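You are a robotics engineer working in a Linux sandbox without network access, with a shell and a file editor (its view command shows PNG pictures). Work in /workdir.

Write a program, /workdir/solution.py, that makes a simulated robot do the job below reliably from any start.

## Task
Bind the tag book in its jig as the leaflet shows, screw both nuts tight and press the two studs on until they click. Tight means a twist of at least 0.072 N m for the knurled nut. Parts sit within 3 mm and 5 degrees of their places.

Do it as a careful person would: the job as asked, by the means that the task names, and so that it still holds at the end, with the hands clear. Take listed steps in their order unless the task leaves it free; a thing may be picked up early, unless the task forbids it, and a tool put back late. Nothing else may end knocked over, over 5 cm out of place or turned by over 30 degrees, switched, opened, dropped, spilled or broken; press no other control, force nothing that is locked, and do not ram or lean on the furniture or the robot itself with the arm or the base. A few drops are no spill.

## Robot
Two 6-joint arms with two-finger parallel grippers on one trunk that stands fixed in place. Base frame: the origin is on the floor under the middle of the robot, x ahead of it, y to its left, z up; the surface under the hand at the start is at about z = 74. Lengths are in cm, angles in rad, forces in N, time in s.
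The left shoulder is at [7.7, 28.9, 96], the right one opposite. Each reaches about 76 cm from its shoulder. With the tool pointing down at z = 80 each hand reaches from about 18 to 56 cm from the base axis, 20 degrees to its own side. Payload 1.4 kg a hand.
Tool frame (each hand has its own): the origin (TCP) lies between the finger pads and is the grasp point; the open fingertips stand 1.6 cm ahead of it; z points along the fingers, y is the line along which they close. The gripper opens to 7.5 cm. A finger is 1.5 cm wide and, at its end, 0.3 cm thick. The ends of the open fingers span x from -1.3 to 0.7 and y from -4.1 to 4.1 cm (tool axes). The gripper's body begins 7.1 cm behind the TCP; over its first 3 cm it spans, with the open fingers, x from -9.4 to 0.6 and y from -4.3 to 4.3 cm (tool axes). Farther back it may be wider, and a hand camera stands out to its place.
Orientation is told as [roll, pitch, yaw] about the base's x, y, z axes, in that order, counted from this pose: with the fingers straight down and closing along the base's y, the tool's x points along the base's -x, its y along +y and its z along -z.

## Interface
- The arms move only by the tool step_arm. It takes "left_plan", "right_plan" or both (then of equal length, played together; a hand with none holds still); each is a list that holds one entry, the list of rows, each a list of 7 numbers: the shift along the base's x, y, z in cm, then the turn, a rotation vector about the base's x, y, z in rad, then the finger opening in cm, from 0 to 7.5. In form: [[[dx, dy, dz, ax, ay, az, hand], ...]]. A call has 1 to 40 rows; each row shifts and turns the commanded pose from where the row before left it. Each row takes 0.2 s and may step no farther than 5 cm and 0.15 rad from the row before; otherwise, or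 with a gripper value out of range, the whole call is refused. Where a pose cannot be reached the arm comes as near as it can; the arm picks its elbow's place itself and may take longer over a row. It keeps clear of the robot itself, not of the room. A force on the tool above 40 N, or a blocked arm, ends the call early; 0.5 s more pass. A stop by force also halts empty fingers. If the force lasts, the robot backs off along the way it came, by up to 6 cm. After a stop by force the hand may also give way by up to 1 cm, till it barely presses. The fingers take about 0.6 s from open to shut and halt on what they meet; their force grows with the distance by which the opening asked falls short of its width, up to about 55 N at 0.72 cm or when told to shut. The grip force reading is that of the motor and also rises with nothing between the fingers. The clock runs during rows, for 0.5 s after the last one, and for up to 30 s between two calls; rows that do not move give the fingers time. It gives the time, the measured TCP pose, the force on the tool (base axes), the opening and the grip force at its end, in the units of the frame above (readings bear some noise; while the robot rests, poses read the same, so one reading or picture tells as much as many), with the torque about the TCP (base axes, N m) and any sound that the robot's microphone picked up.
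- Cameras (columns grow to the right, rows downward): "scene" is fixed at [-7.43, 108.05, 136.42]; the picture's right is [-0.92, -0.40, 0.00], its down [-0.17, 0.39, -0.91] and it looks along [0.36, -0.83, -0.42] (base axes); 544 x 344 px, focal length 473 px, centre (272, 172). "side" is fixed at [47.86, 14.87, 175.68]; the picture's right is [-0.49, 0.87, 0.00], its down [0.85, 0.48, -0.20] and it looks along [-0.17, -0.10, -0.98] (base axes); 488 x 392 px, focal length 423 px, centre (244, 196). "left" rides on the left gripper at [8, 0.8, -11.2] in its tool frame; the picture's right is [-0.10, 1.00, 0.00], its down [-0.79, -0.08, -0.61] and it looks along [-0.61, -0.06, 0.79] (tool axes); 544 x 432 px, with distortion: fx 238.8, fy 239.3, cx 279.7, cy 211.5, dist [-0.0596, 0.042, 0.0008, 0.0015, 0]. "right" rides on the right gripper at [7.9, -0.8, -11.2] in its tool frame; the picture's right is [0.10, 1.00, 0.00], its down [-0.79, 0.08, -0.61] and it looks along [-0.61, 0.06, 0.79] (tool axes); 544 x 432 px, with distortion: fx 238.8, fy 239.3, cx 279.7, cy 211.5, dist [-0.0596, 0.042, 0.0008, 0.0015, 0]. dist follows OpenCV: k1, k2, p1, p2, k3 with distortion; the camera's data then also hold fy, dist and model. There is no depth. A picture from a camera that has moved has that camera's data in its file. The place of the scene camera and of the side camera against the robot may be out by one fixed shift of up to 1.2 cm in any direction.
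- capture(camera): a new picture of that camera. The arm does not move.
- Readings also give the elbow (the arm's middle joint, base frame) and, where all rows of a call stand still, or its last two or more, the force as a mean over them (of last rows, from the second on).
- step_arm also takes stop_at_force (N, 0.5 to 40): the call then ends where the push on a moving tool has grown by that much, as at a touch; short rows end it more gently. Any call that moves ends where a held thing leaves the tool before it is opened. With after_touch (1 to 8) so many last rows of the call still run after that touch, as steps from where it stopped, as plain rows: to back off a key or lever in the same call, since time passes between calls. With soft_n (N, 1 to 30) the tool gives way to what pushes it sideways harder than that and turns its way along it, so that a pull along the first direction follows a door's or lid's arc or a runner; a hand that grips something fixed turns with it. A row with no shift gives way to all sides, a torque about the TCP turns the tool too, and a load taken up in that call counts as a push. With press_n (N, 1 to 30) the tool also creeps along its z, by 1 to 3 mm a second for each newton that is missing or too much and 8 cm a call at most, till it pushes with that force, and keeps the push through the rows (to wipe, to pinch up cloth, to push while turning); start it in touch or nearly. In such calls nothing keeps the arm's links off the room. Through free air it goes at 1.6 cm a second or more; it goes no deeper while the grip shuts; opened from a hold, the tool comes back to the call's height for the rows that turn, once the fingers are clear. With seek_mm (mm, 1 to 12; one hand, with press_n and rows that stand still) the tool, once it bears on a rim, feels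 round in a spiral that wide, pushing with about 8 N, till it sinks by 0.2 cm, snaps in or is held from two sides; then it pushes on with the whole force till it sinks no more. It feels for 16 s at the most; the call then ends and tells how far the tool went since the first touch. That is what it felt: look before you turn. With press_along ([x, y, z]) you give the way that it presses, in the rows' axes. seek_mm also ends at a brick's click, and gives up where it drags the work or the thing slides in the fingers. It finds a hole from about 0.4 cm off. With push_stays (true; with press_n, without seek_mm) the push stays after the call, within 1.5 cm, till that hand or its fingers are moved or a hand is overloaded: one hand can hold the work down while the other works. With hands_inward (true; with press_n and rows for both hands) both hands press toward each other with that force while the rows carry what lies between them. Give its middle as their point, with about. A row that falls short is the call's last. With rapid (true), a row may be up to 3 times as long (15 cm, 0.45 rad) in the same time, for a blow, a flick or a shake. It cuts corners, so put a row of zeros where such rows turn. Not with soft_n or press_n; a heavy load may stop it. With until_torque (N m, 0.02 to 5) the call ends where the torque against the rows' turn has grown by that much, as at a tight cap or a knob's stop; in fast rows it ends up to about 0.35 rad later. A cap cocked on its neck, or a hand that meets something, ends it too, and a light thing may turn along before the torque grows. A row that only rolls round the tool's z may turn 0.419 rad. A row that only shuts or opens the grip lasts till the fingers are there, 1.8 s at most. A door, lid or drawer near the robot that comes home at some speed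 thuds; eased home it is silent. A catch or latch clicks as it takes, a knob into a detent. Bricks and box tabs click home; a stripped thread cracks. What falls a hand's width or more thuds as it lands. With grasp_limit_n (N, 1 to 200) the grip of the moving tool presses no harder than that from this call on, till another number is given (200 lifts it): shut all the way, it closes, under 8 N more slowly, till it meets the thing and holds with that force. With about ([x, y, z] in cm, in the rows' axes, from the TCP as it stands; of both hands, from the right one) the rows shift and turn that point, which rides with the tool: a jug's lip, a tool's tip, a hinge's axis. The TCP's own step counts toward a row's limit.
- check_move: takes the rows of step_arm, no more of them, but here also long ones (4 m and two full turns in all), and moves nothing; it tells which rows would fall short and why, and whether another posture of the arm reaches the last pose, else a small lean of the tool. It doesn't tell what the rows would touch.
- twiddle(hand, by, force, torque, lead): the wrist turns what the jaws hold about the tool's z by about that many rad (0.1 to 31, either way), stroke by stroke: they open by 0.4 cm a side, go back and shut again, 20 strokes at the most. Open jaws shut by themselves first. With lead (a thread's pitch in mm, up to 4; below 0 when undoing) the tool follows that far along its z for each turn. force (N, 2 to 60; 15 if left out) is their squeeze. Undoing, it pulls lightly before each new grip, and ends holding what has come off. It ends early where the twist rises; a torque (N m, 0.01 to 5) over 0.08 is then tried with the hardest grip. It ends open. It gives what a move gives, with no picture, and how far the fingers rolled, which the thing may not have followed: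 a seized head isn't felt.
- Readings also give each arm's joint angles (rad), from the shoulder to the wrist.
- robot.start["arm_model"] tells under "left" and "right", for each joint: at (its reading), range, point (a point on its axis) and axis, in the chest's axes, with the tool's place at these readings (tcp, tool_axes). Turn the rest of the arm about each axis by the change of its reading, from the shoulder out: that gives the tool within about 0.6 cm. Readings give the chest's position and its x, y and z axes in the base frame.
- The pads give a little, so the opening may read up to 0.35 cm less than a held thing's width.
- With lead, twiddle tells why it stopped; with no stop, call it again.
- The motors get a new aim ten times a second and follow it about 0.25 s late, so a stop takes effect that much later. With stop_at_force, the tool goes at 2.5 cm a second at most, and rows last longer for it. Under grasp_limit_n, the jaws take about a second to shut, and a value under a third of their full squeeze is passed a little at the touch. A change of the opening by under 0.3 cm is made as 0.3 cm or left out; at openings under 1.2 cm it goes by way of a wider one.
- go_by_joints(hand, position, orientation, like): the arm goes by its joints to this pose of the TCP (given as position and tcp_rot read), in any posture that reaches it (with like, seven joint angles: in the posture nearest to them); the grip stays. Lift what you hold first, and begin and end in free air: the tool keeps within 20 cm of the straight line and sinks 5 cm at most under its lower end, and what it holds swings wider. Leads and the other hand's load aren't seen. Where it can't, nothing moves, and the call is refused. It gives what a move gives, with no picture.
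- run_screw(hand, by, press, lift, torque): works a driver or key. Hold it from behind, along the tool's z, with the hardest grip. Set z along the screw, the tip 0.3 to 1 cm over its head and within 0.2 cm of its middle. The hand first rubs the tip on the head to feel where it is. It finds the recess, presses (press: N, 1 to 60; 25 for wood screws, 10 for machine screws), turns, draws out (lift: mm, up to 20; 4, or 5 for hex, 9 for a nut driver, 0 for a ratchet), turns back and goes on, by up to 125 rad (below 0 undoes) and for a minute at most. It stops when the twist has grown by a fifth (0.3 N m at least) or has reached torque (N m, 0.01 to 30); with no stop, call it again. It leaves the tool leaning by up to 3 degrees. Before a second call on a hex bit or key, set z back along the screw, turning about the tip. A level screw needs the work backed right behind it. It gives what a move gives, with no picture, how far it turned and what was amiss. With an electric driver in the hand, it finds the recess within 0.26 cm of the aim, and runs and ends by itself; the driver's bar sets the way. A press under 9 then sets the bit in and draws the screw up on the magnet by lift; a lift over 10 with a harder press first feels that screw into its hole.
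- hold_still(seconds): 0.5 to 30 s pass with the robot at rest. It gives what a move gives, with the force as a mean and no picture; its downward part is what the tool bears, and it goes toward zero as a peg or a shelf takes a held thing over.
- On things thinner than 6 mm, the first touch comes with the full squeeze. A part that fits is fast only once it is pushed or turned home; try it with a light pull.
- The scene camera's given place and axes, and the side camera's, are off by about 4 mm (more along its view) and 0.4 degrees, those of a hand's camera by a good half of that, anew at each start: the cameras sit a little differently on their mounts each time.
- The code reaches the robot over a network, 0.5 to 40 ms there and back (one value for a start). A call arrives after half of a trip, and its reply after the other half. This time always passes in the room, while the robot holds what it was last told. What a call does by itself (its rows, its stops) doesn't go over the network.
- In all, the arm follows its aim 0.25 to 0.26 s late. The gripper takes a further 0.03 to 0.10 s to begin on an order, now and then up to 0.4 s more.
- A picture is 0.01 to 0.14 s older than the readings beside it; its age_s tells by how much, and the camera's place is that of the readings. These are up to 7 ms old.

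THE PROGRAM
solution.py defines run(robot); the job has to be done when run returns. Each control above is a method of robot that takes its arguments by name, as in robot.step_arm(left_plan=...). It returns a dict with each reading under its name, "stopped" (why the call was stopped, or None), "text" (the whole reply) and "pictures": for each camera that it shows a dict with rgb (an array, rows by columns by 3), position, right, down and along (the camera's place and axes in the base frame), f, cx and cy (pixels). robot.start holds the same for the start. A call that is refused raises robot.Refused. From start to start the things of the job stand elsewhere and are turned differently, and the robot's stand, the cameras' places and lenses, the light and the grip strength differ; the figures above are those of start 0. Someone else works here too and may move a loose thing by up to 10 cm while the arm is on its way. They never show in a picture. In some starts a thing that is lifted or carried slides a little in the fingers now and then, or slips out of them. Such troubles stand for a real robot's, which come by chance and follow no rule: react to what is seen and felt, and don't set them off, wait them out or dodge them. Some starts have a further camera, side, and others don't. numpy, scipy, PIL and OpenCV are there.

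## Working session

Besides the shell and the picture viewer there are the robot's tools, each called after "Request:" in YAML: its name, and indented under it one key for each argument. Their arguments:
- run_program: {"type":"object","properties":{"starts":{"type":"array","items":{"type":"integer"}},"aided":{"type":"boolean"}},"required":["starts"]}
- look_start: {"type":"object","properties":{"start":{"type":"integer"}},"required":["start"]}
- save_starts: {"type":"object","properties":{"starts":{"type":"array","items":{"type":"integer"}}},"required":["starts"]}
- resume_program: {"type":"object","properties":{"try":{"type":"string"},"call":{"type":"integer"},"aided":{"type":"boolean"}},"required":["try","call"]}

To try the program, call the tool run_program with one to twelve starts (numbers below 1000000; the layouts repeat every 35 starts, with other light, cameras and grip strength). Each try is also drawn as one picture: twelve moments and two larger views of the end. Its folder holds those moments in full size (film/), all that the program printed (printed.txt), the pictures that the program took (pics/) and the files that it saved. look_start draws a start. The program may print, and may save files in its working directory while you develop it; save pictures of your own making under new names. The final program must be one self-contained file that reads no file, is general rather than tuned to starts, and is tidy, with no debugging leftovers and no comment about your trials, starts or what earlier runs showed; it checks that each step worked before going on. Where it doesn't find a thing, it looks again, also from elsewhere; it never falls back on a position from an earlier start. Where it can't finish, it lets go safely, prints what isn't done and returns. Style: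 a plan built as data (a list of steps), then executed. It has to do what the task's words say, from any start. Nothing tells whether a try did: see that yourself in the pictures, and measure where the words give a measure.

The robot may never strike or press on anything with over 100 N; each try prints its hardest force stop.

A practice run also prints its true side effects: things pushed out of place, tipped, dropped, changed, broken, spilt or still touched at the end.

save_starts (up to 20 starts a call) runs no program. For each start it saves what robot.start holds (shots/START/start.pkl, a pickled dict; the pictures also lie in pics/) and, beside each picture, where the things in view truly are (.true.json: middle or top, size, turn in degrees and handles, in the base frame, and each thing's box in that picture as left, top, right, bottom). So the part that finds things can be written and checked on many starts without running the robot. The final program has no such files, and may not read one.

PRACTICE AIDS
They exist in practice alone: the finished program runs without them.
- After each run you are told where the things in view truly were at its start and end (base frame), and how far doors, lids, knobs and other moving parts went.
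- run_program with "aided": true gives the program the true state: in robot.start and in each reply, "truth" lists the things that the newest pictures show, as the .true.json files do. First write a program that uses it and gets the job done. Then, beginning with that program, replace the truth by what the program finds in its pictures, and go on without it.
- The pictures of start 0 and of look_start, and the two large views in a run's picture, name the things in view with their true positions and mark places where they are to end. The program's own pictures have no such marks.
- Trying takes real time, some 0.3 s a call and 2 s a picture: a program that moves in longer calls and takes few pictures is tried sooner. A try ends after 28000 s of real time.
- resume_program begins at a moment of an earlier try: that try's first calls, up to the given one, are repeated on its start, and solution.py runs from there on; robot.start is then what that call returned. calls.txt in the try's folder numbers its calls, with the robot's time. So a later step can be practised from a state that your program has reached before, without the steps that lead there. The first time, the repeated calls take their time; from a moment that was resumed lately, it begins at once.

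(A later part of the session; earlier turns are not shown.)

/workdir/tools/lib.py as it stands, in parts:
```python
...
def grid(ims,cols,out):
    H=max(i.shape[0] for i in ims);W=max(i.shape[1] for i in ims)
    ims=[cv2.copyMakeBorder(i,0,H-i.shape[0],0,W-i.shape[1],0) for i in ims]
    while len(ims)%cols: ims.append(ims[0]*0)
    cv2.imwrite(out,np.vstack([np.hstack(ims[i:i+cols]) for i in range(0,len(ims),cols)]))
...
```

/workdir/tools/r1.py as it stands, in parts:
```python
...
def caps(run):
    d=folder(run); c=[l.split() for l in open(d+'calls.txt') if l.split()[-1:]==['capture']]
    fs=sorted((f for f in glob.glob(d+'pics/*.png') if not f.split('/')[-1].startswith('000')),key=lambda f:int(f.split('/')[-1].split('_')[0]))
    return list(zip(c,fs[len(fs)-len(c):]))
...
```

View /workdir/runs/041_start1031/film.png

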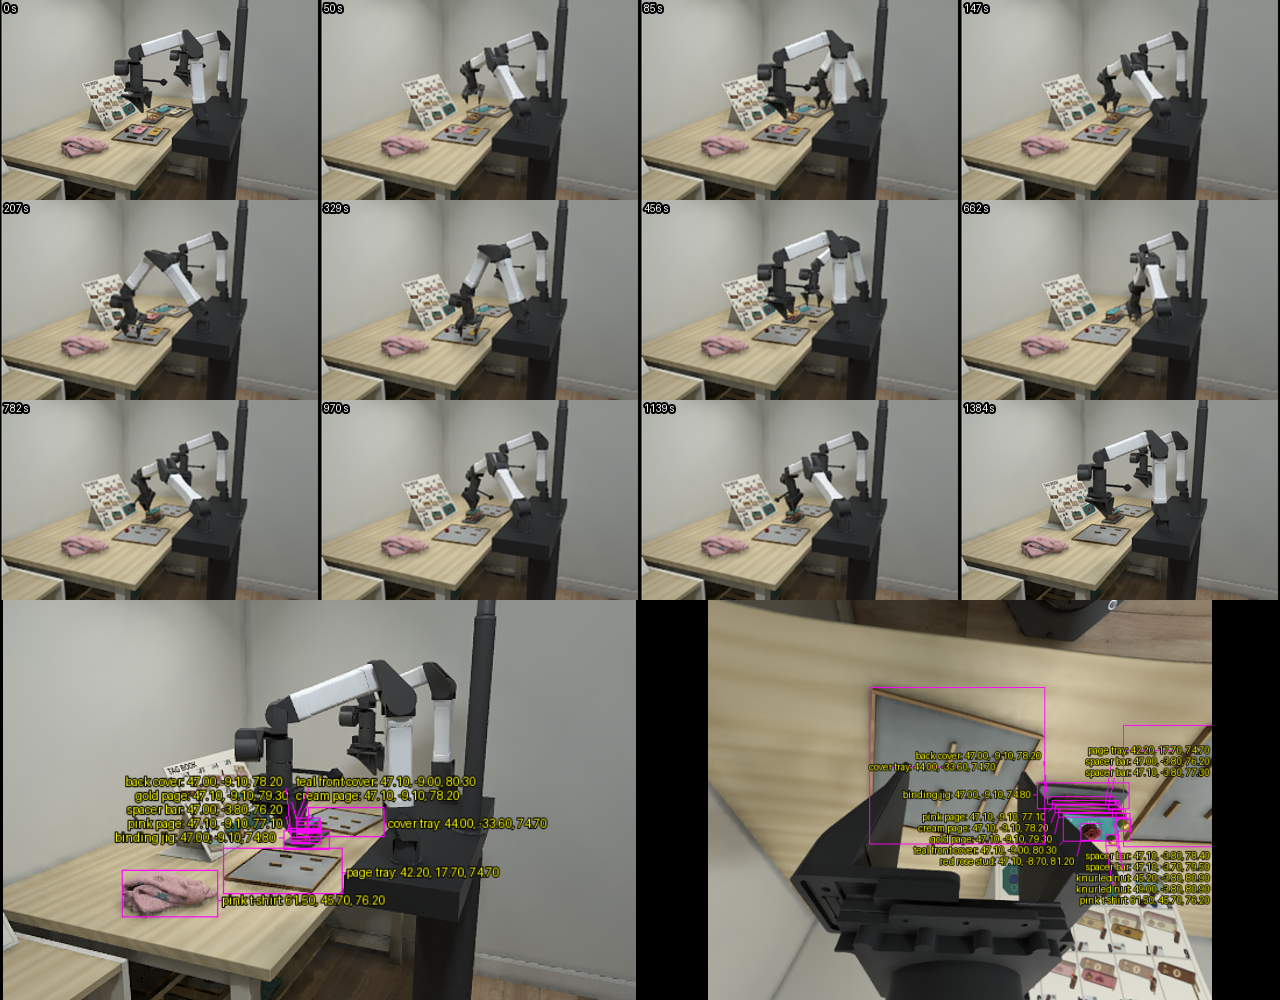

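View /workdir/runs/041_start1034/film.png

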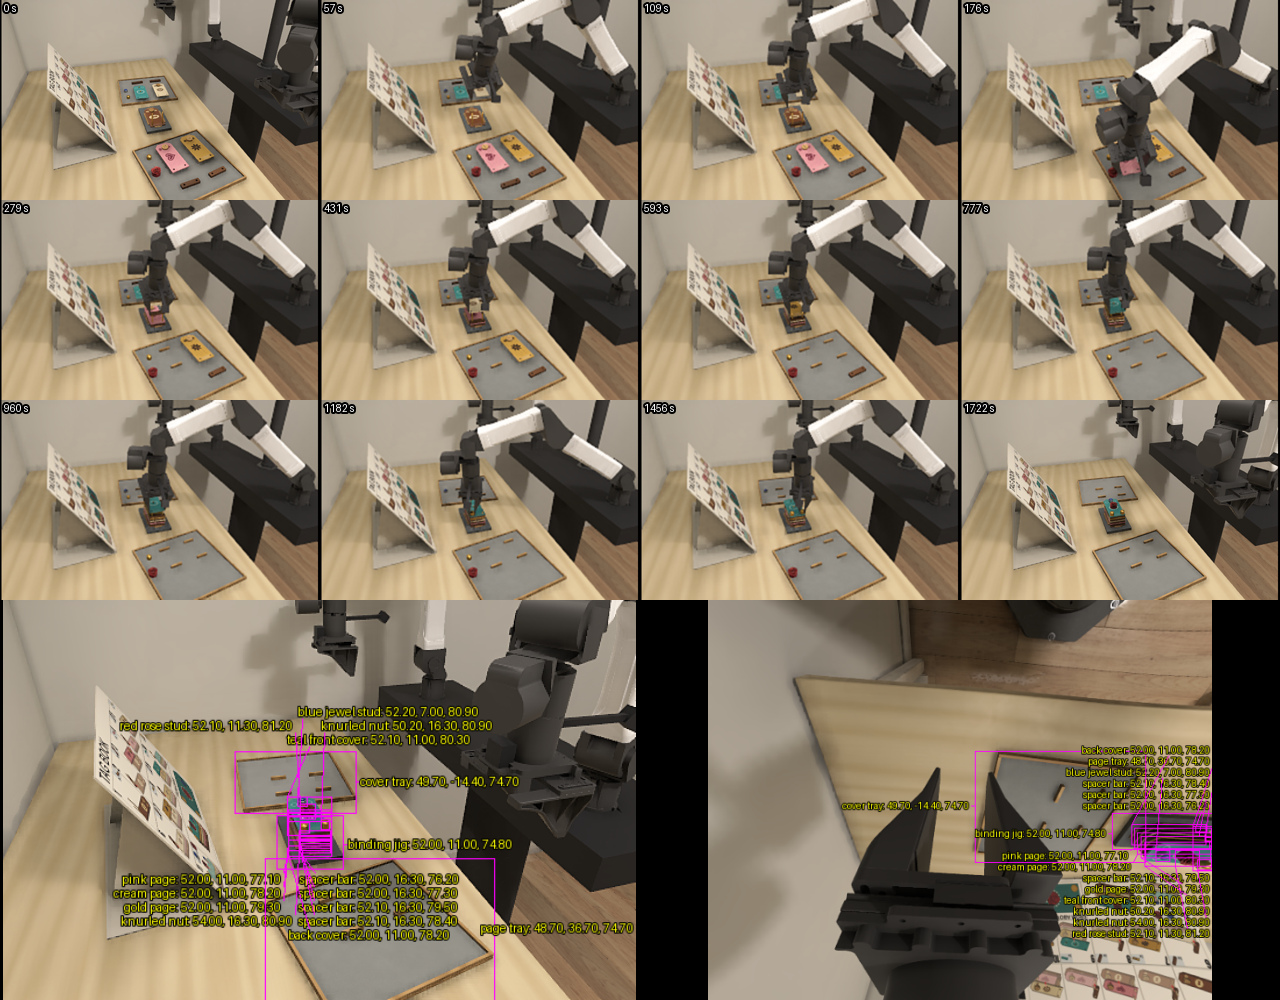

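```bash
cd /workdir/tools; cat > s1.py <<'EOF'
from r1 import *
ims=[]
for s in range(1024,1035):
    f=caps(f'041:{s}')[-1][1]; im=cv2.imread(f)[60:300,130:430]
    im=cv2.resize(im,None,fx=1.3,fy=1.3,interpolation=cv2.INTER_CUBIC); cv2.putText(im,str(s),(5,22),0,0.7,(0,255,255),2); ims.append(im)
grid(ims,4,'/workdir/v/end041.png')
EOF
python3 s1.py; ls ../runs/041_start1031/film | head -30; python3 - <<'EOF'
import glob
for d in sorted(glob.glob('/workdir/runs/0[34][019]_start10*')):
    L=[l.split() for l in open(d+'/calls.txt')]
    t=[float(l[1]) for l in L]; k=[l[-1] for l in L]
    # stretches without pictures: the two nuts
    runs=[];a=None
    for i,x in enumerate(k+['capture']):
        if x=='capture':
            if a is not None and i-a>45: runs.append((a,i))
            a=None
        elif a is None: a=i
    out=[]
    for a,b in runs:
        dt=[round(t[i]-t[i-1],1) for i in range(a,b)]
        out.append((b-a,round(t[b-1]-t[a])))
    print(d.split('/')[-1],out)
    if d.endswith('1026'): print(dt)
EOF
```

```text
00_0s.png
01_50s.png
02_85s.png
03_147s.png
04_207s.png
05_329s.png
06_456s.png
07_662s.png
08_782s.png
09_970s.png
10_1139s.png
11_1384s.png
039_start1000 [(155, 279), (114, 240)]
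039_start1001 [(83, 201), (81, 198)]
039_start1002 [(80, 198), (80, 198)]
039_start1003 [(81, 203), (82, 203)]
039_start1004 [(82, 201), (82, 201)]
039_start1005 [(82, 202), (81, 200)]
039_start1006 [(81, 200), (82, 201)]
039_start1007 [(132, 266), (112, 246)]
039_start1008 [(80, 199), (82, 201)]
039_start1009 [(171, 306), (145, 278)]
039_start1010 [(82, 202), (80, 199)]
039_start1011 [(121, 267), (84, 210)]
040_start1012 [(82, 202), (84, 206)]
040_start1013 []
040_start1014 [(81, 200), (81, 200)]
040_start1015 [(80, 200), (82, 202)]
040_start1016 [(112, 245), (105, 235)]
040_start1017 [(142, 288), (119, 264)]
040_start1018 [(165, 300), (121, 252)]
040_start1019 []
040_start1020 [(81, 201), (82, 201)]
040_start1021 [(107, 239)]
040_start1022 [(113, 239), (111, 233)]
040_start1023 [(103, 226), (84, 206)]
041_start1024 [(137, 277), (113, 239)]
041_start1025 [(82, 203), (83, 204)]
041_start1026 [(81, 203), (82, 202)]
[5.0, 0.7, 1.2, 5.9, 1.4, 5.9, 0.8, 1.5, 6.0, 1.3, 6.0, 0.8, 1.1, 6.0, 1.3, 6.0, 0.7, 1.1, 6.0, 1.3, 6.0, 0.7, 1.1, 6.0, 1.3, 6.0, 0.7, 1.1, 6.0, 1.3, 6.0, 0.7, 1.1, 6.0, 1.3, 6.0, 0.7, 1.6, 5.9, 1.4, 5.9, 0.8, 1.1, 6.1, 1.3, 5.9, 0.9, 1.1, 6.0, 1.3, 6.0, 0.7, 1.1, 6.0, 1.3, 3.1, 1.4, 1.3, 1.3, 1.4, 1.3, 1.3, 1.4, 1.3, 0.8, 1.1, 5.7, 1.4, 1.3, 1.3, 1.4, 1.3, 1.3, 1.4, 1.3, 1.3, 1.4, 1.1, 0.7, 1.2, 1.3, 1.6]
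041_start1027 [(110, 238), (81, 200)]
041_start1028 [(81, 200), (80, 199)]
041_start1029 [(109, 241), (81, 204)]
041_start1030 [(113, 241), (82, 201)]
041_start1031 [(111, 243), (96, 216)]
041_start1032 [(163, 298), (114, 238)]
041_start1033 [(141, 286), (121, 260)]
041_start1034 [(83, 208), (82, 201)]
```

View /workdir/v/end041.png

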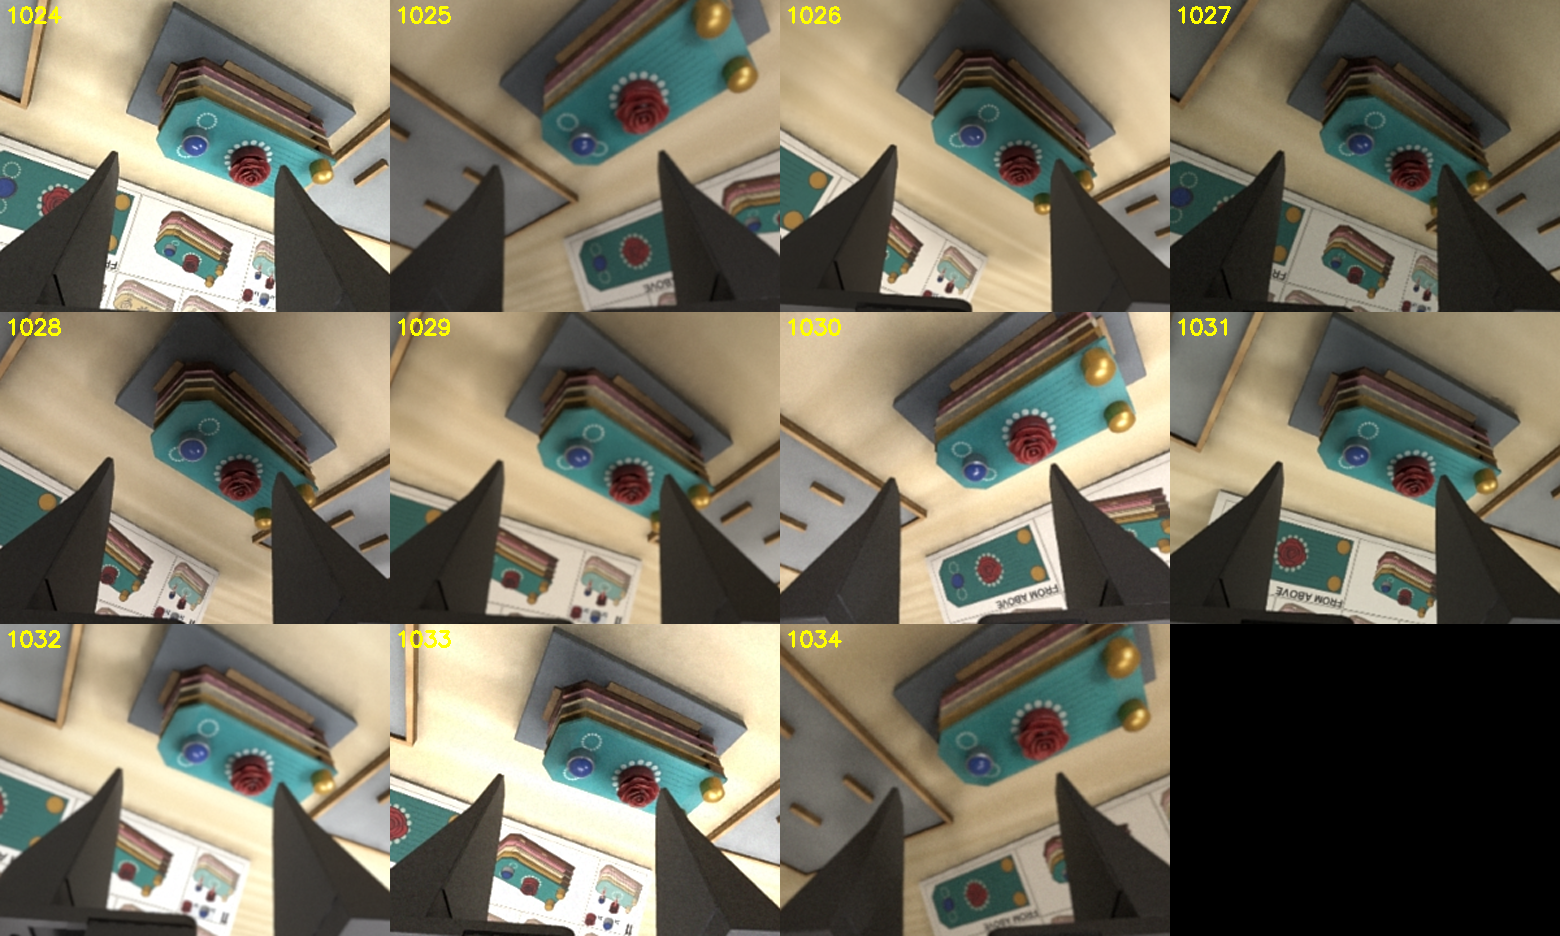

